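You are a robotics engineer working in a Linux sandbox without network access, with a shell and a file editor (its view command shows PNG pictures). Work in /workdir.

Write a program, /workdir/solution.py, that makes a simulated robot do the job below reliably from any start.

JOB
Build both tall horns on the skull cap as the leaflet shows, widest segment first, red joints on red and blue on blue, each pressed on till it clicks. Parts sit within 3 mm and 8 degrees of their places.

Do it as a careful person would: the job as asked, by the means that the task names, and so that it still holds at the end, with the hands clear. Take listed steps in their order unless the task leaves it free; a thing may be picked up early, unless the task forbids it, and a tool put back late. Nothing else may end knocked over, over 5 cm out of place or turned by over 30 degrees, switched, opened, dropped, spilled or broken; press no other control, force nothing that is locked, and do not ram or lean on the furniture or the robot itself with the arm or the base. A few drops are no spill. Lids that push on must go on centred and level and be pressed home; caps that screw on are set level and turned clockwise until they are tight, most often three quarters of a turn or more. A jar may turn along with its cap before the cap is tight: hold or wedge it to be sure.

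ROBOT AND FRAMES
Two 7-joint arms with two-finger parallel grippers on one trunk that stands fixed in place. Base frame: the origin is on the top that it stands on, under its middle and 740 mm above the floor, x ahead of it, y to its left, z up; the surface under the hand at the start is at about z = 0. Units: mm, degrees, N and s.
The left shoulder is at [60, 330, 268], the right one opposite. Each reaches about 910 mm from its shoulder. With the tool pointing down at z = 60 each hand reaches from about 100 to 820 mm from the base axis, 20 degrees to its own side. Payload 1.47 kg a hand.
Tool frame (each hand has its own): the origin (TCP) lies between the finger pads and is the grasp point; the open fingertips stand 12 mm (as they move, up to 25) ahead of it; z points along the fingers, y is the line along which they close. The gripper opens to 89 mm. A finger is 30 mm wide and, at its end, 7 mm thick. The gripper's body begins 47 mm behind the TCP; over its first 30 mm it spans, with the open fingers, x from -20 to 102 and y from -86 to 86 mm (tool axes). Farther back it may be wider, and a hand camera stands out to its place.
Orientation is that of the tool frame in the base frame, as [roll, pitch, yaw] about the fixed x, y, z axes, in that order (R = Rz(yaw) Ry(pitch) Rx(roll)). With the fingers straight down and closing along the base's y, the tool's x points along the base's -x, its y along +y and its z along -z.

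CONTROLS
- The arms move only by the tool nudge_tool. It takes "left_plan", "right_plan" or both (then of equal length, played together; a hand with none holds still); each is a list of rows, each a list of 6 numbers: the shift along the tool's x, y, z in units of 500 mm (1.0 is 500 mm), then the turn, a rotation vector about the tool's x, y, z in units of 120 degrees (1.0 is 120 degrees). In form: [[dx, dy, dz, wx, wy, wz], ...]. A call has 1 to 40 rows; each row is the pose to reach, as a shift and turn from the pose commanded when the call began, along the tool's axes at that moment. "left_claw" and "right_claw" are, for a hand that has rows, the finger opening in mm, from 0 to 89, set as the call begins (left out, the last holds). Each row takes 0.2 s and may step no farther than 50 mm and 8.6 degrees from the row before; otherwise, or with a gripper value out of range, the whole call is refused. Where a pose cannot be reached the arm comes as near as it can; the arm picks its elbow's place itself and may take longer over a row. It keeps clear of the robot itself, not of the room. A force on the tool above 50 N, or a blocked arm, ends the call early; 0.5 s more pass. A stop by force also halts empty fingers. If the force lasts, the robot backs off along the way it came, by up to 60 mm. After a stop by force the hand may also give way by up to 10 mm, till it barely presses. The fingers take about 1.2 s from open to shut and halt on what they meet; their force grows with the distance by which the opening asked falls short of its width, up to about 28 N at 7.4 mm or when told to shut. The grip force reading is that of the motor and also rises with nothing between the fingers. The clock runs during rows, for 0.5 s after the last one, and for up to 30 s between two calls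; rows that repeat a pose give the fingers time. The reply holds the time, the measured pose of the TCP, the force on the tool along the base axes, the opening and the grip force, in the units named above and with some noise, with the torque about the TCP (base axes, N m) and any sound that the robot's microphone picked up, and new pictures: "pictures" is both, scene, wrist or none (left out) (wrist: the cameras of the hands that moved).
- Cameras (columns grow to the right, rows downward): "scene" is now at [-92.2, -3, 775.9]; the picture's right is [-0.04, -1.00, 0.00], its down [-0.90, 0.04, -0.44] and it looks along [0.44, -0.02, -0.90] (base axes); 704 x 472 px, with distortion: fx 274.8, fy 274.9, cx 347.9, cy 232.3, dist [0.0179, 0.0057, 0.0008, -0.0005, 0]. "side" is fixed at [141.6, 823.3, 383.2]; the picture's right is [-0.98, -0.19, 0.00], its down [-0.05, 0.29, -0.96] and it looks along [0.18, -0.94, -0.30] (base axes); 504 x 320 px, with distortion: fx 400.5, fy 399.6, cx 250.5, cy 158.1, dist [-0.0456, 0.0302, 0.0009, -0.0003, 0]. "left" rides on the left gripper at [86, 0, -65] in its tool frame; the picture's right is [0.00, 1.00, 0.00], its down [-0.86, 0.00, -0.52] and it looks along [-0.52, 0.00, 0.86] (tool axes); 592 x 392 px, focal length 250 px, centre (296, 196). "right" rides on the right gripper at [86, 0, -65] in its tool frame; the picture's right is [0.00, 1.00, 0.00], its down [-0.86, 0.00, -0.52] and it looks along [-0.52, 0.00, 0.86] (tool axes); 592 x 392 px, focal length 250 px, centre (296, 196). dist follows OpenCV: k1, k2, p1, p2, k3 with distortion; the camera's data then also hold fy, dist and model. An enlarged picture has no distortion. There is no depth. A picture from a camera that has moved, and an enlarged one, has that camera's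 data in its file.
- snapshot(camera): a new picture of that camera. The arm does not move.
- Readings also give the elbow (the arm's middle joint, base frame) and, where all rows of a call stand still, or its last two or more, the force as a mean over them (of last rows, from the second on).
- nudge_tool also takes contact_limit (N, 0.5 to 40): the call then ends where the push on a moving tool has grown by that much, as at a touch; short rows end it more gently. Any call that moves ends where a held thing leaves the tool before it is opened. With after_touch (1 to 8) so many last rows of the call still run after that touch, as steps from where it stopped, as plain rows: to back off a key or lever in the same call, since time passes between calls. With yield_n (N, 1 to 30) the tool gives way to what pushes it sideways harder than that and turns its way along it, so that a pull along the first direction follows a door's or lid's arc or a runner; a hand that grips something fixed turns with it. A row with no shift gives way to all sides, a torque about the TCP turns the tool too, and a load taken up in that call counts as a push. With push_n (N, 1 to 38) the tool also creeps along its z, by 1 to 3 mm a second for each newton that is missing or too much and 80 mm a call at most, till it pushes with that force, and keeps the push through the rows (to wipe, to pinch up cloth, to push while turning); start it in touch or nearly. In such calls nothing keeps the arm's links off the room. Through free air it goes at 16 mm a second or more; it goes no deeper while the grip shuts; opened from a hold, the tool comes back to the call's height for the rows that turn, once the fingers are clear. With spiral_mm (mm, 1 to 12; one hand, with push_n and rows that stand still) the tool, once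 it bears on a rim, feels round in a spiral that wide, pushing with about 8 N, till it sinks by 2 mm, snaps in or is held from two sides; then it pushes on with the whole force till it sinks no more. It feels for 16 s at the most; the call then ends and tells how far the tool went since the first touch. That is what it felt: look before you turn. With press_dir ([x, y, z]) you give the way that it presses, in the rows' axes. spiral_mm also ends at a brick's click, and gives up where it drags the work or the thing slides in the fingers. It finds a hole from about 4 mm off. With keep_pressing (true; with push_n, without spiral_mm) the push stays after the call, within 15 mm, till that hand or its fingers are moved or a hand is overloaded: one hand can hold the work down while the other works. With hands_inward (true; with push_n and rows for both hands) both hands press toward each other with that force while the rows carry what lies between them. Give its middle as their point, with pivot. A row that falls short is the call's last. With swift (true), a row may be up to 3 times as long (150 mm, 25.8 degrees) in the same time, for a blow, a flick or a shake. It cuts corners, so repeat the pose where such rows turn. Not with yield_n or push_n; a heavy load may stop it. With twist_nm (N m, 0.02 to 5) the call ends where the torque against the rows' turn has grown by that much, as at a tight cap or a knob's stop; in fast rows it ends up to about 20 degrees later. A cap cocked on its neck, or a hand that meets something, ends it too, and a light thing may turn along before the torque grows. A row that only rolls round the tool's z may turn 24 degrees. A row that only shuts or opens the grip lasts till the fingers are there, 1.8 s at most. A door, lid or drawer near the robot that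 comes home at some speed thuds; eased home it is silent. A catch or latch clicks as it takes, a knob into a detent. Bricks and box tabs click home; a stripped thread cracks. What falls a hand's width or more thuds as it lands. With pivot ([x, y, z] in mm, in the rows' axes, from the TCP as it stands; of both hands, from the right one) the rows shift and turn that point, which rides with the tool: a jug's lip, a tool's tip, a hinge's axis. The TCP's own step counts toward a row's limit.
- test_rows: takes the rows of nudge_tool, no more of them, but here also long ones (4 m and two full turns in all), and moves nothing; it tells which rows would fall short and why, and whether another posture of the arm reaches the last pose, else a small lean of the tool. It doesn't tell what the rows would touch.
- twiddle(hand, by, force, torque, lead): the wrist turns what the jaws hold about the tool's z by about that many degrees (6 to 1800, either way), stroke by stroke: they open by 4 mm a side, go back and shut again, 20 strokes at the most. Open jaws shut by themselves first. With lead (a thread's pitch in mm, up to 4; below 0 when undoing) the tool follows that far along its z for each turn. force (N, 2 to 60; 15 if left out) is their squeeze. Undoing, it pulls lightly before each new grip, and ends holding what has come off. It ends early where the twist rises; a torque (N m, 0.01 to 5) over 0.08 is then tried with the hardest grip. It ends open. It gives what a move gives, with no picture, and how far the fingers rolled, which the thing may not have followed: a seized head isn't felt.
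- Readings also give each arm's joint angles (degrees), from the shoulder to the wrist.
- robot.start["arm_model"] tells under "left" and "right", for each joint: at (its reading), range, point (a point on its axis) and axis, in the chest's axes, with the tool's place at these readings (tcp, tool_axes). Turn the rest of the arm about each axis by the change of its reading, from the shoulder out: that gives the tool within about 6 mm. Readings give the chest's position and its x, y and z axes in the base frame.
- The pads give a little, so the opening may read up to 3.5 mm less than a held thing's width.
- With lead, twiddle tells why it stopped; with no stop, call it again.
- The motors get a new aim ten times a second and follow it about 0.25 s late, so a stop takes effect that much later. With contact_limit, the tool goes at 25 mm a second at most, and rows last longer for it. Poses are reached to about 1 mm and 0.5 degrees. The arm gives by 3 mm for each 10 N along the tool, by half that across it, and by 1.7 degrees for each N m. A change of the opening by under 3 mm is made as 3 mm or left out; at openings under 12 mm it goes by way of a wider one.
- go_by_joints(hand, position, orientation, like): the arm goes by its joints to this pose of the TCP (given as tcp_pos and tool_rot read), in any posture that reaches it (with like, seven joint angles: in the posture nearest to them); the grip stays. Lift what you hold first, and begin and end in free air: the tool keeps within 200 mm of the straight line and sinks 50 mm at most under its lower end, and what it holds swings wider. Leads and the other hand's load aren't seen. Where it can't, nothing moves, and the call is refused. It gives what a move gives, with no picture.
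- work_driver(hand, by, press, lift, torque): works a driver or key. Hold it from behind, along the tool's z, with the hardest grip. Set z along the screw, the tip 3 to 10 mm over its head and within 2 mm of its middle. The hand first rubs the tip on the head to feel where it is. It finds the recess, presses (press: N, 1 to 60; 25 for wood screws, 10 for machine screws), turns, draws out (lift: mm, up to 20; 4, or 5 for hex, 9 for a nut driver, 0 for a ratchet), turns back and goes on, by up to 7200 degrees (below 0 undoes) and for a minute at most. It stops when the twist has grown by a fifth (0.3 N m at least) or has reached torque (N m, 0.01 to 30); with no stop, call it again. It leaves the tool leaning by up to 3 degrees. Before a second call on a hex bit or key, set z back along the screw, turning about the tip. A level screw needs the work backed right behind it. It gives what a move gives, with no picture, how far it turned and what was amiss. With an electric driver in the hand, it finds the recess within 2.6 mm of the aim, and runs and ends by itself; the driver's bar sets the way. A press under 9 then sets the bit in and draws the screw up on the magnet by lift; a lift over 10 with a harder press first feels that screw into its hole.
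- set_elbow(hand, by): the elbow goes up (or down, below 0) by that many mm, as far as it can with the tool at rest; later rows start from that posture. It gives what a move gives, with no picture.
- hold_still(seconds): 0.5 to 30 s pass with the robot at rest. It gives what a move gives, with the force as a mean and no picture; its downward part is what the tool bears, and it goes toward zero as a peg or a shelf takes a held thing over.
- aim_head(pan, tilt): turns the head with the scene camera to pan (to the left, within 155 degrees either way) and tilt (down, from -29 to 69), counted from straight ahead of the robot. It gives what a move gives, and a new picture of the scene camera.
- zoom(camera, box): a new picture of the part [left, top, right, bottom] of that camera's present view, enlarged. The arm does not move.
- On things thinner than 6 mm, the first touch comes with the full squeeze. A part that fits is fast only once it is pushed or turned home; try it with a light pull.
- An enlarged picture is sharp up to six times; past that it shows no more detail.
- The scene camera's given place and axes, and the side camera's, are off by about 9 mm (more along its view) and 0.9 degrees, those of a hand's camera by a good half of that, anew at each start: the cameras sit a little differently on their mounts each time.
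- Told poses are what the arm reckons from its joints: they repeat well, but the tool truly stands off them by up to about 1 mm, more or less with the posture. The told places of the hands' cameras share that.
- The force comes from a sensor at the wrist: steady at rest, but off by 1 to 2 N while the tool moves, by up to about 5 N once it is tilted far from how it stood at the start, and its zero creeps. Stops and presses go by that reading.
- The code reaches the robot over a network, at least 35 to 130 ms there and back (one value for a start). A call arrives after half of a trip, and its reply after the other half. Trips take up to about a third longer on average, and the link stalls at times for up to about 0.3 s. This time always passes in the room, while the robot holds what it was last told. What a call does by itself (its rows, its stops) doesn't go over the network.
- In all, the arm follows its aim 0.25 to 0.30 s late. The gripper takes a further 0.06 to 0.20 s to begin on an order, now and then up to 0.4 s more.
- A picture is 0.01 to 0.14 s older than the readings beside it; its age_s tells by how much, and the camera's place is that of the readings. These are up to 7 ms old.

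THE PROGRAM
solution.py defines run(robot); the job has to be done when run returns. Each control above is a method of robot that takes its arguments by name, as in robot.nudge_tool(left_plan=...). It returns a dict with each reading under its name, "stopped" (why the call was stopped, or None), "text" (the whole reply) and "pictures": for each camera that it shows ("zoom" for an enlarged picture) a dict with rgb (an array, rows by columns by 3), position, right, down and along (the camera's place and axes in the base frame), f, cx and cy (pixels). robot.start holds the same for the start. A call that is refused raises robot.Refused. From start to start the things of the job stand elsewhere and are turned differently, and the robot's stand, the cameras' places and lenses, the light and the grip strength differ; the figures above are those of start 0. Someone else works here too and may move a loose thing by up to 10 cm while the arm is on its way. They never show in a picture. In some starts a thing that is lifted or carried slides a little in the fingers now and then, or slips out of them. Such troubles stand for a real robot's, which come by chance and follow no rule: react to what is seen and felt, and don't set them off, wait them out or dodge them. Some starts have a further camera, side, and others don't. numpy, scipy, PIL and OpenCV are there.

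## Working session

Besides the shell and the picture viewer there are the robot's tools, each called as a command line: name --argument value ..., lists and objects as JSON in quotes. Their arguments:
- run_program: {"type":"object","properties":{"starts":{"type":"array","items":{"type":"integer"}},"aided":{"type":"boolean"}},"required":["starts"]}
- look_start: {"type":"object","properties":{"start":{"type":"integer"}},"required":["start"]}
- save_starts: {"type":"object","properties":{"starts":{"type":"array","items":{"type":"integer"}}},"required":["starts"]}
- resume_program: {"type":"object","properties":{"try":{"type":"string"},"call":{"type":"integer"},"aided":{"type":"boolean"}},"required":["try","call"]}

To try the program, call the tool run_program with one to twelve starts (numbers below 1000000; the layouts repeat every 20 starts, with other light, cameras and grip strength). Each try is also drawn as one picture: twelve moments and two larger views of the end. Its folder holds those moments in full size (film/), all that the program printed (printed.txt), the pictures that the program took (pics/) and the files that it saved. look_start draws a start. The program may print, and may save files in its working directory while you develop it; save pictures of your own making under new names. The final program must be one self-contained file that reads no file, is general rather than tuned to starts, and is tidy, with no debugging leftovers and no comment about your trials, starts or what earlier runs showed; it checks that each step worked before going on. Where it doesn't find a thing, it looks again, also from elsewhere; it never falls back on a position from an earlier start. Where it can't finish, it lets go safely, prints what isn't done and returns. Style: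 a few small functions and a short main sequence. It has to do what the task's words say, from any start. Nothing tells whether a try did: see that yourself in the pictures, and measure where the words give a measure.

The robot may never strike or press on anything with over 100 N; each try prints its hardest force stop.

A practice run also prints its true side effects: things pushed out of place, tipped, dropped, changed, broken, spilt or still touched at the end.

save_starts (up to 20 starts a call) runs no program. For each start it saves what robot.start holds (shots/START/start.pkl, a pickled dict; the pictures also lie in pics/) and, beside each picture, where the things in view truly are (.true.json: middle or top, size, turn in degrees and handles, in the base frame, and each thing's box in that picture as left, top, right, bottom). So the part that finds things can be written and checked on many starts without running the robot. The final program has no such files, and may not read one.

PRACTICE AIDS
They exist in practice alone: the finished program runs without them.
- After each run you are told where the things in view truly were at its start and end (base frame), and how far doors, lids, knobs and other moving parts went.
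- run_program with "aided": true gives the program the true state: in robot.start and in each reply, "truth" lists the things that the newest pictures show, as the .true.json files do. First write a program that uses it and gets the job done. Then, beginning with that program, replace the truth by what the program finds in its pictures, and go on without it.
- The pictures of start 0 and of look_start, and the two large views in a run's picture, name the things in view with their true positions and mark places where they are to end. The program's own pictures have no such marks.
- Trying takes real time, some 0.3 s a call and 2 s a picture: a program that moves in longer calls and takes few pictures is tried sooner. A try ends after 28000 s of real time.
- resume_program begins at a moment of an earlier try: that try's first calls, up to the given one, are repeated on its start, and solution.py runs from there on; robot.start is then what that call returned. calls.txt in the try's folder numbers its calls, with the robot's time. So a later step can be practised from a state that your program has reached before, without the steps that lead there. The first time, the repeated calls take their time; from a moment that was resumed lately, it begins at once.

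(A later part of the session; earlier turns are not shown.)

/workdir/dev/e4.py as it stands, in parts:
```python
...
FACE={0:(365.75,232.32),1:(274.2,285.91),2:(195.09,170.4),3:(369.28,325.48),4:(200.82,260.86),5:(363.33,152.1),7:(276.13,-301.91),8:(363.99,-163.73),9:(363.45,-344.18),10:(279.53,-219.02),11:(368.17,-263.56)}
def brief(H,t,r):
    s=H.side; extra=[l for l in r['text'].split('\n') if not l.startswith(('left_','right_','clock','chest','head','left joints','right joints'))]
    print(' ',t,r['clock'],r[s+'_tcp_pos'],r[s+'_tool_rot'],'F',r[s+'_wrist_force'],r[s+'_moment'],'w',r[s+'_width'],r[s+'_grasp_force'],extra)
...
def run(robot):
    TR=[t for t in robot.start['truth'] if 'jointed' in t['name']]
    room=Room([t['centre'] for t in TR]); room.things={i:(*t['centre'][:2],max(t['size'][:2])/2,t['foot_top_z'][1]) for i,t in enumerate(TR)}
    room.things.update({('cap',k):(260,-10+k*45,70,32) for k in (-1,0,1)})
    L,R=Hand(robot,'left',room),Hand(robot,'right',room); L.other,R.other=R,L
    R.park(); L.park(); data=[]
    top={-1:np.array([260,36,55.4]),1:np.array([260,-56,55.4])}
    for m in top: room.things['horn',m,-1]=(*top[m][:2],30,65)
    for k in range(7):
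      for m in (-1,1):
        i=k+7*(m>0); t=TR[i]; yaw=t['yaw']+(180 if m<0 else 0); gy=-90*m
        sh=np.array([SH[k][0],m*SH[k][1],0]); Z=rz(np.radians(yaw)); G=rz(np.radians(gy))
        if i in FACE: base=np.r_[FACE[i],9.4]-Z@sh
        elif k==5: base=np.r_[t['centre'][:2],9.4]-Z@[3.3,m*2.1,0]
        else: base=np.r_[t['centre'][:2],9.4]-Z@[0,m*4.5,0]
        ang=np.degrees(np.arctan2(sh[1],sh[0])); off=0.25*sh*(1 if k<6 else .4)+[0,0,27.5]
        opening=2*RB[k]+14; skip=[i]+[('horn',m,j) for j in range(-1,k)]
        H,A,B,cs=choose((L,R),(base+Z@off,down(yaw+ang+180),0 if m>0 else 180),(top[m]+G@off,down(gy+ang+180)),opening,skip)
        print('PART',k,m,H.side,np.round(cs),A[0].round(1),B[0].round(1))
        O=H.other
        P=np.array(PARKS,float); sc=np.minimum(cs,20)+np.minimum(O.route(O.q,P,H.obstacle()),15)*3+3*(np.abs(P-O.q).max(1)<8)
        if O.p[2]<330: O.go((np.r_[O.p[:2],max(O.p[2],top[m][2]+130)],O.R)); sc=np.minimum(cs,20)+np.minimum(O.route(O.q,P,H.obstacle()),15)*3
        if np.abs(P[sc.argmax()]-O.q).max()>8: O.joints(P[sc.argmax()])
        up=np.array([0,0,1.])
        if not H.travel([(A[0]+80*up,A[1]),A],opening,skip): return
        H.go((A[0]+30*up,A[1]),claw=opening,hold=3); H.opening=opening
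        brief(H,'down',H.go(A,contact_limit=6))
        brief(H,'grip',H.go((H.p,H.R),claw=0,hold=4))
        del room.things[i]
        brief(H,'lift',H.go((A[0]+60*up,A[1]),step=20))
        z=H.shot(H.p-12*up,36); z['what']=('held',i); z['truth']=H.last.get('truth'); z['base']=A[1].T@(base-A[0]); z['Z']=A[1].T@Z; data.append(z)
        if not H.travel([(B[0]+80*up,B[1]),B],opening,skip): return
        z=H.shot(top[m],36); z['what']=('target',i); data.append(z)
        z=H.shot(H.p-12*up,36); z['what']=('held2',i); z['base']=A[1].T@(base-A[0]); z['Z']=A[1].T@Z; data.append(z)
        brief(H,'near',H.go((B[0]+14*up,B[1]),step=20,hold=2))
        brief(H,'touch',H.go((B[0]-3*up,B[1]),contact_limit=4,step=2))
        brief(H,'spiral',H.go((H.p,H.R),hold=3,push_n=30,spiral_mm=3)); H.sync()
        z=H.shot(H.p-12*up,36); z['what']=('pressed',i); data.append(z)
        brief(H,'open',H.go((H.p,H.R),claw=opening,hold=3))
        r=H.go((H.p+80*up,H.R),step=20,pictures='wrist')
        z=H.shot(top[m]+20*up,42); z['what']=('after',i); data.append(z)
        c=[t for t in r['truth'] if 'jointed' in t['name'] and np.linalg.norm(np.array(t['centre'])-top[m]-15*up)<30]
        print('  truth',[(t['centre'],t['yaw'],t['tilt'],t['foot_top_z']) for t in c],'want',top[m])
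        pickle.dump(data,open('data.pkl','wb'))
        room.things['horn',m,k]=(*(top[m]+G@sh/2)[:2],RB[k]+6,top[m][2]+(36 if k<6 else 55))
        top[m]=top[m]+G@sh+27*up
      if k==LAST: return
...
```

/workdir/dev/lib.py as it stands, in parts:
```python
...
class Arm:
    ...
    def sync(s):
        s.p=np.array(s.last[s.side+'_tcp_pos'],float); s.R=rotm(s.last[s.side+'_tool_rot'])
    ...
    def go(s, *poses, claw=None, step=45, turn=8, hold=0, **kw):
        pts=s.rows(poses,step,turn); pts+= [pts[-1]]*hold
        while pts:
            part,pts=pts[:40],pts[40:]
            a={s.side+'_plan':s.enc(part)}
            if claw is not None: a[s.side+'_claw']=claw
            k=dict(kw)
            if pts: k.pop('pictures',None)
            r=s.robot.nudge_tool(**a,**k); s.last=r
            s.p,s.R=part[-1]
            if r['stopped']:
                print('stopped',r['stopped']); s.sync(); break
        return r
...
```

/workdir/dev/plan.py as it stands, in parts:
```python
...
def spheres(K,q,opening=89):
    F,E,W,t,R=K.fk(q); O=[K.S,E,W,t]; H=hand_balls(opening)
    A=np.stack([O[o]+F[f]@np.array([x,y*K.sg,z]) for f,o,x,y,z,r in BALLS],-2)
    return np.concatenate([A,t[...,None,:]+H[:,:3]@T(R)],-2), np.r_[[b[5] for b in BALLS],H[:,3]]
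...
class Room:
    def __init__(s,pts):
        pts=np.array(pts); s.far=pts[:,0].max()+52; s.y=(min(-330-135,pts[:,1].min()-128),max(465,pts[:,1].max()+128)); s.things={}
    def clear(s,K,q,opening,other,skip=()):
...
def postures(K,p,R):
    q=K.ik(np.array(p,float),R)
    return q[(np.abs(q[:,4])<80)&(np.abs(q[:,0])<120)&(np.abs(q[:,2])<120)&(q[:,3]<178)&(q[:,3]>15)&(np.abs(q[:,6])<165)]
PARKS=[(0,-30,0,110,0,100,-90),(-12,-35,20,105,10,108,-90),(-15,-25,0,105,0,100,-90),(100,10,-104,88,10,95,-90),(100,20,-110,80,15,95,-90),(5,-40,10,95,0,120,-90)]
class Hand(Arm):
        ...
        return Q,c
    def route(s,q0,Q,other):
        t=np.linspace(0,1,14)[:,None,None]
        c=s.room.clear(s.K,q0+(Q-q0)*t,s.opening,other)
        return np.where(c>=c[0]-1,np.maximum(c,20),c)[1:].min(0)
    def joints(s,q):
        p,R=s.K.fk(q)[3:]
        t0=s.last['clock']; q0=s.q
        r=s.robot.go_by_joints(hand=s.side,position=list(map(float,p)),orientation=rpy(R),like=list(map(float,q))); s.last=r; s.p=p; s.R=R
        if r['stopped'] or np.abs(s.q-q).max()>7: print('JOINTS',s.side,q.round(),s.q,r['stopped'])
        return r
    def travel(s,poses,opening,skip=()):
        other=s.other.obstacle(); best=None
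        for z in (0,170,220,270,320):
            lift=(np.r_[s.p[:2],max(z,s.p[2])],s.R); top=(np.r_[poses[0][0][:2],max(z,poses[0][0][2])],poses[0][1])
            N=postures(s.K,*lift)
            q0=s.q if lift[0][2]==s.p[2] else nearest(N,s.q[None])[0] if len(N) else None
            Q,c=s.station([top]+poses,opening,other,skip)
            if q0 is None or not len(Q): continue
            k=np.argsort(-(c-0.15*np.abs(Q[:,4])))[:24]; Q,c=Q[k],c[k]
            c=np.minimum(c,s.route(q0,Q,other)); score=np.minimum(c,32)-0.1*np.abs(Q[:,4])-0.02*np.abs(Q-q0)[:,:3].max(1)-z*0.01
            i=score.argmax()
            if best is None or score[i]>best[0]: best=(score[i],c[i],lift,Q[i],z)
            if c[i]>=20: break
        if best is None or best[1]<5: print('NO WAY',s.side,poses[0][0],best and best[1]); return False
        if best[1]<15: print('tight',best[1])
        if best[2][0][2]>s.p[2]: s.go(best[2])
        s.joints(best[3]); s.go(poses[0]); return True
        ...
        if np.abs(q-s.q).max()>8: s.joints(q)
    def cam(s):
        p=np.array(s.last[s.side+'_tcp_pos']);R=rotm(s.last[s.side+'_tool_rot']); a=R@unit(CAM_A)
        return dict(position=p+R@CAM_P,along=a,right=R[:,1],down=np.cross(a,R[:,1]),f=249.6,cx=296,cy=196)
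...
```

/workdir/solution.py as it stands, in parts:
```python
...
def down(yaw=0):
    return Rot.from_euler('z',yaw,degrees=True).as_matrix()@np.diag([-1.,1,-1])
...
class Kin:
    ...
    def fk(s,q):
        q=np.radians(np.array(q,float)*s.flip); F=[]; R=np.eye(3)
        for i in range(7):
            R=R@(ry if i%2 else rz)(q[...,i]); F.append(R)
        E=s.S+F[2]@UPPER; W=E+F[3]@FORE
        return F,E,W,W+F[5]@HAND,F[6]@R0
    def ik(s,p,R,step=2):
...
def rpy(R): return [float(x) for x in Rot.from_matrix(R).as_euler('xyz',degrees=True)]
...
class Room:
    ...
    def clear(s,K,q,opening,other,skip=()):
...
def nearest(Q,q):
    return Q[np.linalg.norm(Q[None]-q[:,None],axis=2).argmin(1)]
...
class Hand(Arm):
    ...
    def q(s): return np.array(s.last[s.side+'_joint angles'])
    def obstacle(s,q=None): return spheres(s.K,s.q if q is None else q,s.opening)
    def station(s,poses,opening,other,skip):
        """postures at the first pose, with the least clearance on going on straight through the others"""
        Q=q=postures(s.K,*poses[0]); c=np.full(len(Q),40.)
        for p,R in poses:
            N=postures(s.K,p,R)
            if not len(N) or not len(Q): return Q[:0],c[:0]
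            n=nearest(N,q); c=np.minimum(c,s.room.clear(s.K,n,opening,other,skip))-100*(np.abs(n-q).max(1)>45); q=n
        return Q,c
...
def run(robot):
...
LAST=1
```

```bash
cd /workdir; cat > dev/mock.py <<'EOF'
class Mock:
    class Refused(Exception): pass
    def __init__(s,i):
        s.start=pickle.load(open(f'shots/{i}/start.pkl','rb')); s.K={k:Kin(k) for k in ('left','right')}
        s.start['truth']=json.load(open(f'shots/{i}/pics/000_scene.true.json'))['things']
        if len(s.start['truth'])<16:
            T0=json.load(open('shots/0/pics/000_scene.true.json'))['things']; d=np.array([t for t in s.start['truth'] if 'cap' in t['name']][0]['centre'])-T0[-1]['centre']
            s.start['truth']=[dict(t,centre=list(t['centre']+d)) for t in T0]
        s.q={k:np.array(s.start[k+'_joint angles']) for k in s.K}; s.log=[]
    def reply(s):
        r=dict(stopped=None,text='',clock=0,truth=[])
        for k in s.K:
            p,R=s.K[k].fk(s.q[k])[3:]
            r.update({k+'_tcp_pos':list(p),k+'_tool_rot':rpy(R),k+'_joint angles':list(s.q[k]),k+'_wrist_force':0,k+'_moment':0,k+'_width':0,k+'_grasp_force':0})
        return r
    def go_by_joints(s,hand,position,orientation,like): s.q[hand]=np.array(like); return s.reply()
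    def nudge_tool(s,**a):
        for k in s.K:
            if k+'_plan' in a:
                p,R=s.K[k].fk(s.q[k])[3:]
                for row in a[k+'_plan']:
                    row=np.array(row); N=s.K[k].ik(p+R@row[:3]*500,R@Rot.from_rotvec(np.radians(row[3:]*120)).as_matrix(),1)
                    s.q[k]=nearest(N,s.q[k][None])[0]
        return s.reply()
    def zoom(s,**a): return {'pictures':{'zoom':{}}}
EOF
cat > /tmp/a.py <<'EOF'
exec(open('solution.py').read()); exec(open('dev/mock.py').read())
import warnings,os; warnings.simplefilter('ignore')
np.set_printoptions(suppress=True,precision=0,linewidth=170)
brief=lambda *a:0; LAST=6
rb=Mock(0); os.chdir('/tmp')
orig=Hand.travel
def tr(s,poses,opening,skip=()):
    ok=orig(s,poses,opening,skip)
    if not ok:
        other=s.other.obstacle(); Q,c=s.station(poses,opening,other,skip); print(s.q,s.other.q,Q[c.argmax()],c.max())
        path=s.q+(Q[c.argmax()]-s.q)*np.linspace(0,1,14)[:,None]
        print(np.c_[s.K.fk(path)[3],s.room.clear(s.K,path,89,other),s.room.clear(s.K,path,89,None)])
    return ok
Hand.travel=tr
run(rb)
EOF
python3 /tmp/a.py
```

```text
PART 0 -1 left [23. 23. 23. 23. 23. 23.] [366. 231.  37.] [260.  36.  83.]
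  truth [] want [260.  36.  55.]
PART 0 1 left [22. 32. 32. 32. 32. 32.] [ 275. -301.   37.] [260. -56.  83.]
  truth [] want [260. -56.  55.]
PART 1 -1 right [19. 19. 19. 19. 19. 19.] [275. 282.  37.] [261.  39. 110.]
  truth [] want [261.  38.  82.]
PART 1 1 right [27. 27. 27. 27. 27. 27.] [ 361. -161.   37.] [261. -59. 110.]
  truth [] want [261. -58.  82.]
PART 2 -1 right [23. 23. 23. 23. 23. 23.] [195. 163.  37.] [264.  46. 137.]
  truth [] want [263.  43. 109.]
PART 2 1 right [31. 31. 31. 31. 31. 31.] [ 361. -337.   37.] [264. -66. 137.]
  truth [] want [263. -63. 109.]
PART 3 -1 left [30. 30. 30. 30. 30. 30.] [363. 318.  37.] [268.  56. 164.]
  truth [] want [266.  53. 136.]
PART 3 1 left [25.  8. 25. 25. 25. 25.] [ 278. -209.   37.] [268. -76. 164.]
  truth [] want [266. -73. 136.]
PART 4 -1 right [25.  4.  5. 14. 14. 30.] [194. 253.  37.] [273.  68. 191.]
tight 13.688437588409244
  truth [] want [271.  65. 163.]
PART 4 1 right [30. 30. 30. 30. 30. 30.] [ 366. -254.   37.] [273. -88. 191.]
  truth [] want [271. -85. 163.]
PART 5 -1 left [25. 25. 25. 25. 25. 25.] [361. 143.  37.] [279.  79. 218.]
  truth [] want [278.  77. 190.]
PART 5 1 left [ 25. -25.   6.   4.   4.  25.] [ 194. -273.   37.] [279. -99. 218.]
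  truth [] want [278. -97. 190.]
PART 6 -1 left [28. 28. 28. 28. 28. 28.] [281. 185.  37.] [287.  86. 245.]
NO WAY left [281. 185. 117.] 2.029633750268488
[ 85.   1. -22. 105.   0.  74.  12.] [  0. -30.   0. 110.   0. 100. -90.] [ -9. -44.  46. 164.  37.  56. 156.] 28.22666707687262
[[279. -99. 295.  72.  72.]
 [277. -82. 291.  66.  66.]
 [274. -65. 287.  63.  63.]
 [270. -49. 284.  53.  53.]
 [266. -33. 279.  39.  39.]
 [262. -18. 271.  27.  27.]
 [260.  -1. 261.  20.  20.]
 [260.  16. 248.  17.  17.]
 [261.  34. 232.  19.  19.]
 [264.  56. 212.  20.  20.]
 [268.  80. 190.  16.  16.]
 [273. 110. 166.   3.   3.]
 [278. 144. 141.  15.  15.]
 [281. 185. 117.  24.  24.]]
```

```bash
cd /workdir; python3 - <<'EOF'
s=open('dev/plan.py').read()
a=s.index("    def route(s,q0,Q,other):"); b=s.index("    def joints(s,q):")
s=s[:a]+'''    def legs(s,A,B,other):
        """cost and least clearance of straight joint moves from postures A to postures B"""
        t=(np.arange(1,17)/16)[:,None,None]**1.3
        c=s.room.clear(s.K,A+(B-A)*t,s.opening,other)
        return 60+np.abs(B-A).max(-1)*0.5+np.exp((20-np.clip(c,-40,60))/4).mean(0)*30, c.min(0)
    def way(s,Q,extra):
        """cheapest chain of postures from here to one of Q"""
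        other=s.other.obstacle(); q0=s.q
        cost,c=s.legs(q0[None],Q,other); i=(cost+extra).argmin()
        if c[i]>=17: return [Q[i]],c[i]
        Q=Q[np.unique(np.r_[i,np.argsort(extra)[:1]])]; V=list(PARKS)
        for q in (q0,*Q):
            p,R=s.K.fk(q)[3:]
            for z in {p[2],max(p[2],230),max(p[2],330)}:
                N=postures(s.K,np.r_[p[:2],z],R)
                if len(N): V+=[nearest(N,q[None])[0],N[(s.room.clear(s.K,N,s.opening,other).clip(None,30)-0.1*np.abs(N-q).max(1)).argmax()]]
        V=np.unique(np.round(V),axis=0); V=V[s.room.clear(s.K,V,s.opening,other)>8]
        V=np.r_[q0[None],Q,V]; i,j=np.triu_indices(len(V),1); W,C=np.zeros((2,len(V),len(V)))
        W[i,j],C[i,j]=s.legs(V[i],V[j],other)
        from scipy.sparse.csgraph import dijkstra
        d,back=dijkstra(W,directed=False,indices=0,return_predecessors=True)
        chain=[1+d[1:1+len(Q)].argmin()]
        while chain[0]: chain.insert(0,back[chain[0]])
        return V[chain[1:]],min((C+C.T)[a,b] for a,b in zip(chain,chain[1:]))
'''+s[b:]
a=s.index("    def travel("); b=s.index("    def cam(s):")
s=s[:a]+'''    def reach(s,Q,extra):
        c0=s.room.clear(s.K,s.q,s.opening,s.other.obstacle())
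        chain,c=s.way(Q,extra)
        if c<min(12,c0-1): print('tight',s.side,c,c0,len(chain))
        if c<min(3,c0-3): print('NO WAY'); return False
        for q in chain: s.joints(q)
        return True
    def travel(s,poses,opening,skip=()):
        Q,c=s.station(poses,opening,s.other.obstacle(),skip)
        if not len(Q): print('NO POSTURE'); return False
        extra=np.exp((26-c.clip(-20,40))/6)*30+np.abs(Q[:,4]); k=np.argsort(extra)[:16]
        if not s.reach(Q[k],extra[k]): return False
        s.go(poses[0]); return True
    def park(s,cs=0):
        P=np.array(PARKS,float); c=np.minimum(s.room.clear(s.K,P,s.opening,s.other.obstacle()),np.zeros(len(P))+cs+0.)
        extra=np.exp((20-c.clip(-20,40))/4)*100
        i=np.abs(P-s.q).max(1).argmin()
        if np.abs(P[i]-s.q).max()<8 and extra[i]<extra.min()+100: return True
        k=extra<extra.min()+100
        return s.reach(P[k],extra[k])
'''+s[b:]
s=s.replace("(-15,-25,0,105,0,100,-90),","").replace("(5,-40,10,95,0,120,-90)","(0,-42,8,105,0,117,-90)")
s=s.replace("def __init__(s,pts):\n        pts=np.array(pts); s.far=pts[:,0].max()+52; s.y=(min(-330-135,pts[:,1].min()-128),max(465,pts[:,1].max()+128)); s.things={}",
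"def __init__(s,pts,start):\n        pts=np.array(pts); s.far=pts[:,0].max()+52; s.things={}; s.y=[]\n        for side,sg in (('right',-1),('left',1)):\n            B,r=spheres(Kin(side),start[side+'_joint angles']); s.y.append(sg*max(465,(sg*pts[:,1]).max()+128,(sg*B[:,1]+r).max()-25))")
open('dev/plan.py','w').write(s)
e=open('dev/e4.py').read()
a=e.index("        P=np.array(PARKS,float); sc="); b=e.index("        up=np.array([0,0,1.])")
e=e[:a]+"        if not O.park(np.array(cs)): return\n"+e[b:]
e=e.replace("for t in TR]); room.things","for t in TR],robot.start); room.things").replace("R.park(); L.park()","R.park(30); L.park(30)").replace("LAST=1","LAST=6")
e=e.replace("(260,-10+k*45,70,32)","(260+D[0],-10+D[1]+k*45,70,32)").replace("top={-1:np.array([260,36,55.4]),1:np.array([260,-56,55.4])}","top={-1:np.array([260,36,55.4])+D,1:np.array([260,-56,55.4])+D}").replace("np.r_[FACE[i],9.4]-","np.r_[FACE[i],9.4]+D-")
e=e.replace("    room=Room(","    D=np.array(TR[0]['centre'])-[365,230,27]\n    room=Room(")
e=e.replace("brief(H,'spiral',H.go((H.p,H.R),hold=3,push_n=30,spiral_mm=3)); H.sync()","""r=H.go((H.p,H.R),hold=9,push_n=30); brief(H,'push',r); H.sync()
        if 'snap' not in r['text']: r=H.go((H.p,H.R),hold=3,push_n=35,spiral_mm=3); brief(H,'spiral',r); H.sync()
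        if 'snap' not in r['text'] and r['clock']: return""")
e=e.replace("brief(H,'down',H.go(A,contact_limit=6))","H.go(A,contact_limit=6)").replace("brief(H,'grip',H.go((H.p,H.R),claw=0,hold=4))","H.go((H.p,H.R),claw=0,hold=4)").replace("brief(H,'near',H.go((B[0]+14*up,B[1]),step=20,hold=2))","H.go((B[0]+14*up,B[1]),step=20,hold=2)").replace("brief(H,'open',H.go((H.p,H.R),claw=opening,hold=3))","H.go((H.p,H.R),claw=opening,hold=3)")
e=e.replace("if not l.startswith(('left_'","if not l.startswith(('stopped','left_'")
open('dev/e4.py','w').write(e)
l=open('dev/lib.py').read().replace("print('stopped',r['stopped']); s.sync(); break","print('   stopped',r['stopped'][24:80]); s.sync(); break"); open('dev/lib.py','w').write(l)
EOF
cat dev/lib.py dev/kin.py dev/plan.py dev/e4.py > solution.py
cat > /tmp/a.py <<'EOF'
exec(open('solution.py').read()); exec(open('dev/mock.py').read())
import warnings,os,time; warnings.simplefilter('ignore')
np.set_printoptions(suppress=True,precision=0,linewidth=170)
brief=lambda *a:0
P0=print
def print(*a):
    if a[0] not in ('PART','  truth'): P0(*a)
for i in (0,7,8,6,12):
    os.chdir('/workdir'); rb=Mock(i); os.chdir('/tmp'); t=time.time(); run(rb); P0('done',i,time.time()-t)
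EOF
python3 /tmp/a.py
```

```text
tight left 6.66725638401401 35.090152243463365 2
done 0 9.968475580215454
tight right 3.8088058066437007 55.31307976213048 2
NO POSTURE
done 7 7.18926215171814
tight left 9.40885000885541 54.56476730054475 1
tight left 7.156463580995251 48.534776682692495 1
tight left 9.527605723537249 51.9652396717466 2
done 8 10.326733350753784
tight right 11.92076998936416 59.6555719779858 1
tight left 0.27860066932896643 56.092480147806505 3
NO WAY
done 6 5.689804315567017
tight left 7.221644294931053 35.09015224346294 2
done 12 9.345637798309326
```

```bash
cd /workdir; sed -i 's|np.exp((20-np.clip(c,-40,60))/4).mean(0)\*30|np.exp((20-np.clip(c,-40,60))/4).mean(0)*200|' dev/plan.py; cat dev/lib.py dev/kin.py dev/plan.py dev/e4.py > solution.py
cat > /tmp/a.py <<'EOF'
exec(open('solution.py').read()); exec(open('dev/mock.py').read())
import warnings,os,time; warnings.simplefilter('ignore')
np.set_printoptions(suppress=True,precision=0,linewidth=170)
brief=lambda *a:0
P0=print
def print(*a):
    global LP
    if a[0]=='PART': LP=a
    elif a[0]!='  truth': P0(*a,LP if 'LP' in globals() else '')
ow=Hand.way
def way(s,Q,extra):
    ch,c=ow(s,Q,extra)
    if c<10 and s.room.clear(s.K,s.q,s.opening,None)>10:
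        q=s.q; P0('other',s.other.q)
        for b in ch:
            path=q+(b-q)*np.linspace(0,1,6)[:,None]; P0(np.c_[path,s.K.fk(path)[3],s.room.clear(s.K,path,s.opening,s.other.obstacle()),s.room.clear(s.K,path,s.opening,None)]); q=b
    return ch,c
Hand.way=way
for i in (0,7,8,6):
    os.chdir('/workdir'); rb=Mock(i); os.chdir('/tmp'); t=time.time(); run(rb); P0('done',i,time.time()-t)
EOF
python3 /tmp/a.py
```

```text
other [  0. -42.   8. 105.   0. 117. -90.]
[[  33.  -29.   11.  128.    5.   81. -132.  287.   86.  322.   35.   35.]
 [  42.  -21.    8.  123.    4.   78.  -93.  286.   34.  317.   34.   34.]
 [  51.  -13.    5.  118.    4.   75.  -54.  278.  -21.  304.   79.   79.]
 [  61.   -5.    2.  113.    3.   72.  -14.  260.  -77.  286.   44.   44.]
 [  70.    3.   -1.  108.    2.   69.   25.  232. -131.  261.   13.   25.]
 [  79.   11.   -4.  103.    1.   66.   64.  193. -181.  231.   18.   72.]]
[[  79.   11.   -4.  103.    1.   66.   64.  193. -181.  231.   18.   72.]
 [  79.   13.   -4.  105.    1.   63.   64.  195. -183.  207.   38.   63.]
 [  78.   14.   -3.  107.    1.   59.   64.  196. -184.  184.   40.   58.]
 [  78.   16.   -3.  109.    1.   56.   64.  197. -184.  162.   37.   55.]
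 [  77.   17.   -2.  110.    1.   53.   64.  197. -183.  139.   39.   53.]
 [  77.   19.   -2.  112.    1.   49.   64.  197. -181.  117.   40.   40.]]
tight left 6.66725638401401 35.090152243463365 2 ('PART', 6, 1, 'left', array([ 28., -31.,  28.,  28.,  28.]), array([ 197., -181.,   37.]), array([ 287., -106.,  245.]))
done 0 9.140278577804565
other [ 100.   20. -110.   80.   15.   95.  -90.]
[[ -54.   40.  119.  124.  -34.   80. -164.  323.  -32.  268.   55.   55.]
 [ -46.   25.   99.  120.  -26.   86. -149.  341.  -85.  207.    6.    6.]
 [ -37.   10.   80.  116.  -17.   91. -134.  362. -142.  212.   42.   42.]
 [ -29.   -5.   60.  113.   -8.   97. -120.  374. -184.  269.   79.   79.]
 [ -20.  -20.   40.  109.    1.  102. -105.  361. -207.  361.   99.   99.]
 [ -12.  -35.   20.  105.   10.  108.  -90.  312. -224.  467.   99.   99.]]
[[ -12.  -35.   20.  105.   10.  108.  -90.  312. -224.  467.   99.   99.]
 [ -20.  -31.   26.  114.   12.   95.  -60.  370. -233.  400.   99.   99.]
 [ -29.  -28.   32.  122.   14.   83.  -30.  411. -255.  327.   99.   99.]
 [ -37.  -24.   38.  131.   16.   70.    0.  432. -286.  252.   85.   85.]
 [ -45.  -21.   44.  140.   17.   57.   30.  433. -320.  181.   72.   72.]
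 [ -53.  -17.   50.  149.   19.   44.   60.  416. -354.  117.   60.   60.]]
tight right 3.8088058066437007 55.31307976213048 2 ('PART', 4, 1, 'right', array([29., 29., 29., 29., 29.]), array([ 416., -354.,   37.]), array([ 323., -188.,  191.]))
NO POSTURE ('PART', 5, 1, 'left', array([-99, -99, -99, -99, -99]), array([ 243., -373.,   37.]), array([ 329., -199.,  218.]))
done 7 7.520724773406982
other [  0. -30.   0. 110.   0. 100. -90.]
[[  -2.  -21.   43.  121.   15.   75.  -94.  329.   29.  295.   55.   55.]
 [  17.   -6.   28.  109.   17.   75.  -76.  342.  -42.  321.   89.   89.]
 [  36.    9.   12.   97.   20.   74.  -59.  358. -111.  298.   87.   87.]
 [  55.   24.   -3.   85.   23.   73.  -41.  355. -182.  237.   34.   34.]
 [  74.   39.  -19.   74.   25.   73.  -24.  321. -252.  168.   24.   69.]
 [  93.   54.  -34.   62.   28.   72.   -6.  244. -321.  114.   49.   56.]]
[[  93.   54.  -34.   62.   28.   72.   -6.  244. -321.  114.   49.   56.]
 [  93.   54.  -34.   62.   28.   72.   -6.  244. -321.  115.   48.   57.]
 [  93.   54.  -34.   62.   28.   72.   -6.  244. -322.  115.   48.   57.]
 [  93.   54.  -34.   62.   28.   72.   -6.  244. -322.  116.   47.   58.]
 [  93.   54.  -34.   62.   28.   72.   -6.  244. -323.  116.   47.   59.]
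 [  93.   54.  -34.   62.   28.   72.   -6.  244. -323.  117.   47.   59.]]
tight left 1.509129830055457 54.564767300544126 2 ('PART', 5, 1, 'left', array([ 29., -36.,  29.,  29.,  29.]), array([ 244., -323.,   37.]), array([ 329., -149.,  218.]))
NO WAY ('PART', 5, 1, 'left', array([ 29., -36.,  29.,  29.,  29.]), array([ 244., -323.,   37.]), array([ 329., -149.,  218.]))
done 8 7.731017827987671
tight right 11.92076998936416 59.6555719779858 1 ('PART', 1, -1, 'right', array([19., 19., 19., 19., 19.]), array([275., 282.,  37.]), array([261.,  39., 110.]))
other [  0. -42.   8. 105.   0. 117. -90.]
[[110.  -4. -46. 118.  -4.  65.  -2. 268. -76. 241.  56.  56.]
 [108.  -5. -44. 116.  -3.  68.  -2. 268. -78. 259.  62.  69.]
 [107.  -5. -42. 113.  -3.  71.  -2. 269. -79. 278.  56.  70.]
 [105.  -5. -40. 110.  -3.  73.  -2. 269. -80. 296.  54.  71.]
 [103.  -6. -38. 108.  -3.  76.  -2. 268. -80. 315.  55.  73.]
 [101.  -6. -36. 105.  -3.  79.  -2. 267. -79. 334.  59.  74.]]
[[101.  -6. -36. 105.  -3.  79.  -2. 267. -79. 334.  59.  74.]
 [ 78. -12. -25. 105.  -0.  85. -20. 318.  -7. 371.  42.  42.]
 [ 56. -18. -14. 105.   2.  91. -37. 343.  68. 409.   9.   9.]
 [ 33. -23.  -2. 105.   5.  96. -55. 345. 137. 442.   1.   1.]
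 [ 11. -29.   9. 105.   7. 102. -72. 331. 190. 462.  23.  23.]
 [-12. -35.  20. 105.  10. 108. -90. 312. 224. 467.  66.  66.]]
[[-12. -35.  20. 105.  10. 108. -90. 312. 224. 467.  66.  66.]
 [-10. -34.  16. 106.   8. 106. -90. 322. 245. 465.  65.  65.]
 [ -7. -33.  12. 107.   6. 105. -90. 332. 267. 460.  56.  56.]
 [ -5. -32.   8. 108.   4. 103. -90. 342. 288. 454.  46.  46.]
 [ -2. -31.   4. 109.   2. 102. -90. 351. 309. 446.  38.  38.]
 [  0. -30.   0. 110.   0. 100. -90. 359. 330. 437.  30.  30.]]
tight left 0.27860066932896643 56.092480147806505 3 ('PART', 4, -1, 'right', array([25.,  4., 14., 14., 25.]), array([194., 253.,  37.]), array([273.,  68., 191.]))
NO WAY ('PART', 4, -1, 'right', array([25.,  4., 14., 14., 25.]), array([194., 253.,  37.]), array([273.,  68., 191.]))
done 6 5.728431463241577
```

```bash
cd /workdir; cat > /tmp/a.py <<'EOF'
exec(open('solution.py').read()); exec(open('dev/mock.py').read())
import warnings; warnings.simplefilter('ignore')
np.set_printoptions(suppress=True,precision=0,linewidth=170)
K=Kin('right')
for i,p in ((7,(244,-374,37)),(7,(244,-374,117)),(0,(194,-274,37)),(0,(194,-274,117))):
    rb=Mock(i); TR=rb.start['truth'][:14]; room=Room([t['centre'] for t in TR],rb.start)
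    for a in (-68,112):
        Q=K.ik(np.array(p,float),down(a+180),8); c=room.clear(K,Q,45,None); k=np.argsort(-c)[:5]
        print(p,a); print(np.c_[Q,K.fk(Q)[1],c][k])
EOF
python3 /tmp/a.py
```

```text
(244, -374, 37) -68
[[  75.   15. -101.  158. -149.  -28. -166.  126. -281.  554.   29.]
 [  79.  -18.  -79.  159.  143.  -30.  -78.   95. -418.  550.   29.]
 [  85.    3. -101.  156. -173.  -25. -134.  112. -330.  561.   29.]
 [  64.   65.  -98.  167. -103.  -68.  146.  222. -116.  397.   29.]
 [  71.   28. -102.  162. -129.  -36.  170.  150. -225.  531.   29.]]
(244, -374, 37) 112
[[  72.   25. -102.  161. -132.  -34.   -6.  145. -236.  538.   29.]
 [  74.   -6.  -81.  156.  165.  -26.   74.  103. -369.  560.   29.]
 [  70.   32. -102.  163. -125.  -39.  -14.  157. -212.  523.   29.]
 [  70.   -4.  -80.  156.  171.  -25.   66.  105. -357.  561.   29.]
 [  68.   40. -101.  164. -117.  -46.  -22.  175. -181.  498.   29.]]
(244, -374, 117) -68
[[   4.  -15.  -14.  152.  175.  -43. -118.   34. -345.  564.   85.]
 [ 147.   15. -164.  152. -174.  -43. -134.   44. -302.  564.   82.]
 [ -33.  -15.   16.  152. -174.  -43. -134.   44. -302.  564.   78.]
 [  20.  -17.  -27.  153.  169.  -43. -110.   30. -366.  562.   76.]
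 [ 131.   17. -151.  153. -168.  -43. -142.   51. -281.  561.   74.]]
(244, -374, 117) 112
[[  12.  -16.  -21.  152.  172.  -43.   66.   32. -355.  563.   80.]
 [ 139.   16. -157.  152. -171.  -43.   42.   47. -292.  563.   78.]
 [-168.   16.  159.  152.  172.  -43.   66.   32. -355.  563.   76.]
 [  27.  -18.  -33.  153.  166.  -44.   74.   29. -378.  560.   73.]
 [ 124.   19. -146.  153. -165.  -44.   34.   55. -270.  560.   73.]]
(194, -274, 37) -68
[[  -6.   -9.   24.  164. -171.  -24. -102.   64. -309.  565.   29.]
 [ 142.   15. -131.  166. -154.  -26. -126.   52. -273.  560.   28.]
 [ 135.   18. -127.  167. -148.  -28. -134.   48. -259.  557.   26.]
 [ 150.   12. -137.  165. -160.  -25. -118.   56. -286.  562.   26.]
 [ 129.   21. -124.  168. -143.  -29. -142.   44. -242.  552.   25.]]
(194, -274, 37) 112
[[   3.   -8.   17.  164. -174.  -24.   82.   66. -314.  565.   29.]
 [ 146.   14. -134.  166. -157.  -26.   58.   54. -280.  561.   29.]
 [ 138.   16. -129.  166. -151.  -27.   50.   50. -266.  559.   27.]
 [ 132.   19. -125.  167. -145.  -28.   42.   46. -251.  555.   26.]
 [ -13.  -10.   30.  164. -168.  -24.   74.   62. -304.  564.   26.]]
(194, -274, 117) -68
[[   4.  -25.   13.  160. -172.  -44. -102.  -19. -323.  555.   33.]
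 [  -8.  -27.   21.  161. -167.  -45. -110.  -26. -299.  551.   31.]
 [ 153.   32. -146.  162. -157.  -48. -126.  -34. -249.  539.   24.]
 [ 144.   36. -141.  163. -151.  -51. -134.  -35. -221.  528.   23.]
 [ 137.   41. -137.  164. -146.  -54. -142.  -34. -192.  514.   20.]]
(194, -274, 117) 112
[[  -2.  -26.   17.  161. -169.  -45.   74.  -23. -311.  553.   38.]
 [ 148.   34. -144.  162. -154.  -49.   50.  -35. -235.  534.   24.]
 [ -13.  -28.   25.  161. -164.  -46.   66.  -28. -287.  549.   24.]
 [  10.  -25.    9.  160. -174.  -44.   82.  -16. -334.  556.   23.]
 [ 157.   31. -149.  162. -159.  -47.   58.  -32. -262.  543.   22.]]
```

```bash
cd /workdir; ls; ls dev runs; cat dev/lib.py dev/kin.py
```

```text
dev
pics
runs
shots
solution.py
start0
dev:
cal0.pkl
e1.py
e2.py
e3.py
e4.py
faces.pkl
geo.py
kin.py
lib.py
load.py
mock.py
model.py
mont.py
mv.py
plan.py
shapes.pkl
vis.py

runs:
002_start0
003_start0
004_start0
005_start0
006_start0
import numpy as np, cv2, json, pickle
from scipy.spatial.transform import Rotation as Rot
def rotm(rpy): return Rot.from_euler('xyz', rpy, degrees=True).as_matrix()
def unit(v):
    v=np.asarray(v,float); return v/np.linalg.norm(v)
class Arm:
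    def __init__(s, robot, side):
        s.robot, s.side = robot, side
        s.last=robot.start
        s.p=np.array(robot.start[side+'_tcp_pos'],float); s.R=rotm(robot.start[side+'_tool_rot'])
    def sync(s):
        s.p=np.array(s.last[s.side+'_tcp_pos'],float); s.R=rotm(s.last[s.side+'_tool_rot'])
    def rows(s, poses, step=45, turn=8):
        out=[]; p0,R0=s.p,s.R
        for p,R in poses:
            p=np.array(p,float)
            w=Rot.from_matrix(R0.T@R).as_rotvec()
            n=max(1,int(np.ceil(max(np.linalg.norm(p-p0)/step,np.degrees(np.linalg.norm(w))/turn))))
            for i in range(1,n+1):
                out.append((p0+(p-p0)*i/n, R0@Rot.from_rotvec(w*i/n).as_matrix()))
            p0,R0=p,R
        return out
    def enc(s, pts):
        return [list(map(float,np.r_[s.R.T@(p-s.p)/500, np.degrees(Rot.from_matrix(s.R.T@R).as_rotvec())/120])) for p,R in pts]
    def go(s, *poses, claw=None, step=45, turn=8, hold=0, **kw):
        pts=s.rows(poses,step,turn); pts+= [pts[-1]]*hold
        while pts:
            part,pts=pts[:40],pts[40:]
            a={s.side+'_plan':s.enc(part)}
            if claw is not None: a[s.side+'_claw']=claw
            k=dict(kw)
            if pts: k.pop('pictures',None)
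            r=s.robot.nudge_tool(**a,**k); s.last=r
            s.p,s.R=part[-1]
            if r['stopped']:
                print('   stopped',r['stopped'][24:80]); s.sync(); break
        return r
def down(yaw=0):
    return Rot.from_euler('z',yaw,degrees=True).as_matrix()@np.diag([-1.,1,-1])
def save(name,pic):
    pickle.dump(pic,open(name+'.pkl','wb'))
    cv2.imwrite(name+'.png',pic['rgb'][...,::-1])
def project(pic,P):
    d=np.asarray(P,float)-pic['position']
    z=d@pic['along']
    return np.stack([pic['cx']+pic['f']*(d@pic['right'])/z, pic['cy']+pic['f']*(d@pic['down'])/z],-1)
CAM_P=np.array([86.,0,-65]); CAM_A=np.array([-0.5185,0,0.855])
def view(target,dist,R):
    return np.array(target,float)-R@CAM_A*dist-R@CAM_P, R
def zoom_at(robot,side,pic,P,half):
    u,v=project(pic,P); h=half*pic['f']/((np.array(P)-pic['position'])@pic['along'])
    box=[int(max(0,u-h*1.5)),int(max(0,v-h)),int(min(592,u+h*1.5)),int(min(392,v+h))]
    return robot.zoom(camera=side,box=box)['pictures']['zoom']
LIM=np.array([[-175.0, 175.0], [-116.0, 118.0], [-175.0, 175.0], [-3.0, 181.0], [-175.0, 175.0], [-95.0, 178.0], [-175.0, 175.0]])
UPPER=np.array([52.5,0,293.]); FORE=np.array([-77.5,0,342.5]); HAND=np.array([-76.,0,246.8]); R0=np.diag([-1.,-1,1])
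def rz(a):
    c,s=np.cos(a),np.sin(a); o=np.zeros_like(c)
    return np.stack([c,-s,o,s,c,o,o,o,o+1],-1).reshape(np.shape(a)+(3,3))
def ry(a):
    c,s=np.cos(a),np.sin(a); o=np.zeros_like(c)
    return np.stack([c,o,s,o,o+1,o,-s,o,c],-1).reshape(np.shape(a)+(3,3))
def T(M): return np.swapaxes(M,-1,-2)
def nrm(v): return v/np.linalg.norm(v,axis=-1,keepdims=True)
class Kin:
    def __init__(s, side):
        s.sg=-1 if side=='left' else 1
        s.S=np.array([60,-330.*s.sg,268]); s.flip=np.array([s.sg,1]*3+[s.sg])
    def fk(s,q):
        q=np.radians(np.array(q,float)*s.flip); F=[]; R=np.eye(3)
        for i in range(7):
            R=R@(ry if i%2 else rz)(q[...,i]); F.append(R)
        E=s.S+F[2]@UPPER; W=E+F[3]@FORE
        return F,E,W,W+F[5]@HAND,F[6]@R0
    def ik(s,p,R,step=2):
        q7=np.radians(np.arange(-174,175,step))
        R6=R@R0@rz(-q7); d=p-R6@HAND-s.S; n=np.linalg.norm(d,axis=1); d=d/n[:,None]
        a,b=np.linalg.norm(UPPER),np.linalg.norm(FORE)
        with np.errstate(invalid='ignore'):
            q4=np.arccos((n*n-a*a-b*b)/(2*a*b))+np.arctan2(UPPER[0],UPPER[2])-np.arctan2(FORE[0],FORE[2])
            v=nrm(UPPER+ry(q4)@FORE); f0=ry(q4)[:,:,2]; c=(v*f0).sum(1)
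            a6=R6[:,:,1]; e1=d-a6*(d*a6).sum(1)[:,None]; m=np.linalg.norm(e1,axis=1); e1/=m[:,None]; e2=np.cross(a6,e1)
            out=[]
            fr=lambda x,y:np.stack([x,nrm(np.cross(x,y)),np.cross(x,nrm(np.cross(x,y)))],-1)
            for k in (1,-1):
                f=e1*(c/m)[:,None]+k*e2*np.sqrt(1-(c/m)**2)[:,None]
                R3=fr(d,f)@T(fr(v,f0)); M=T(R3@ry(q4))@R6
                q5=np.arctan2(-M[:,0,1],M[:,1,1]); q6=np.arctan2(-M[:,2,0],M[:,2,2])
                for j in (1,-1):
                    out.append(np.stack([np.arctan2(j*R3[:,1,2],j*R3[:,0,2]),j*np.arccos(R3[:,2,2]),np.arctan2(j*R3[:,2,1],-j*R3[:,2,0]),q4,q5,q6,q7],1))
        q=np.degrees(np.concatenate(out))*s.flip
        return q[((q>LIM[:,0])&(q<LIM[:,1])).all(1)]
def rpy(R): return [float(x) for x in Rot.from_matrix(R).as_euler('xyz',degrees=True)]
BALLS=[  # frame, origin (0 shoulder, 1 elbow, 2 wrist, 3 tcp), x, inboard, z, radius
 (0,0,0,0,-230,60),(0,0,0,0,-160,52),(0,0,0,0,-80,54),(0,0,0,0,0,58),(0,0,0,-30,-20,60),
 (1,0,0,75,0,58),(1,0,0,75,70,56),(1,0,0,65,130,56),(1,0,0,0,150,52),
 (2,0,0,0,210,52),(2,1,-20,0,-30,54),(2,1,0,0,0,54),
 (3,1,0,-72,0,54),(3,1,-40,-72,45,52),(3,1,-75,-65,95,52),(3,1,-77,0,130,48),(3,1,-77,0,200,46),
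 (4,2,0,0,-85,48),(4,2,0,-45,-70,46),(4,2,0,-50,0,48),(4,2,0,0,0,48),
 (5,2,-76,0,0,46),(5,2,-76,0,60,44),(5,2,-76,0,115,48),
]
def balls(K,q):
    F,E,W,t,R=K.fk(q); O=[K.S,E,W,t]
    return np.stack([O[o]+F[f]@np.array([x,y*K.sg,z]) for f,o,x,y,z,r in BALLS],-2), np.array([b[5] for b in BALLS])
```

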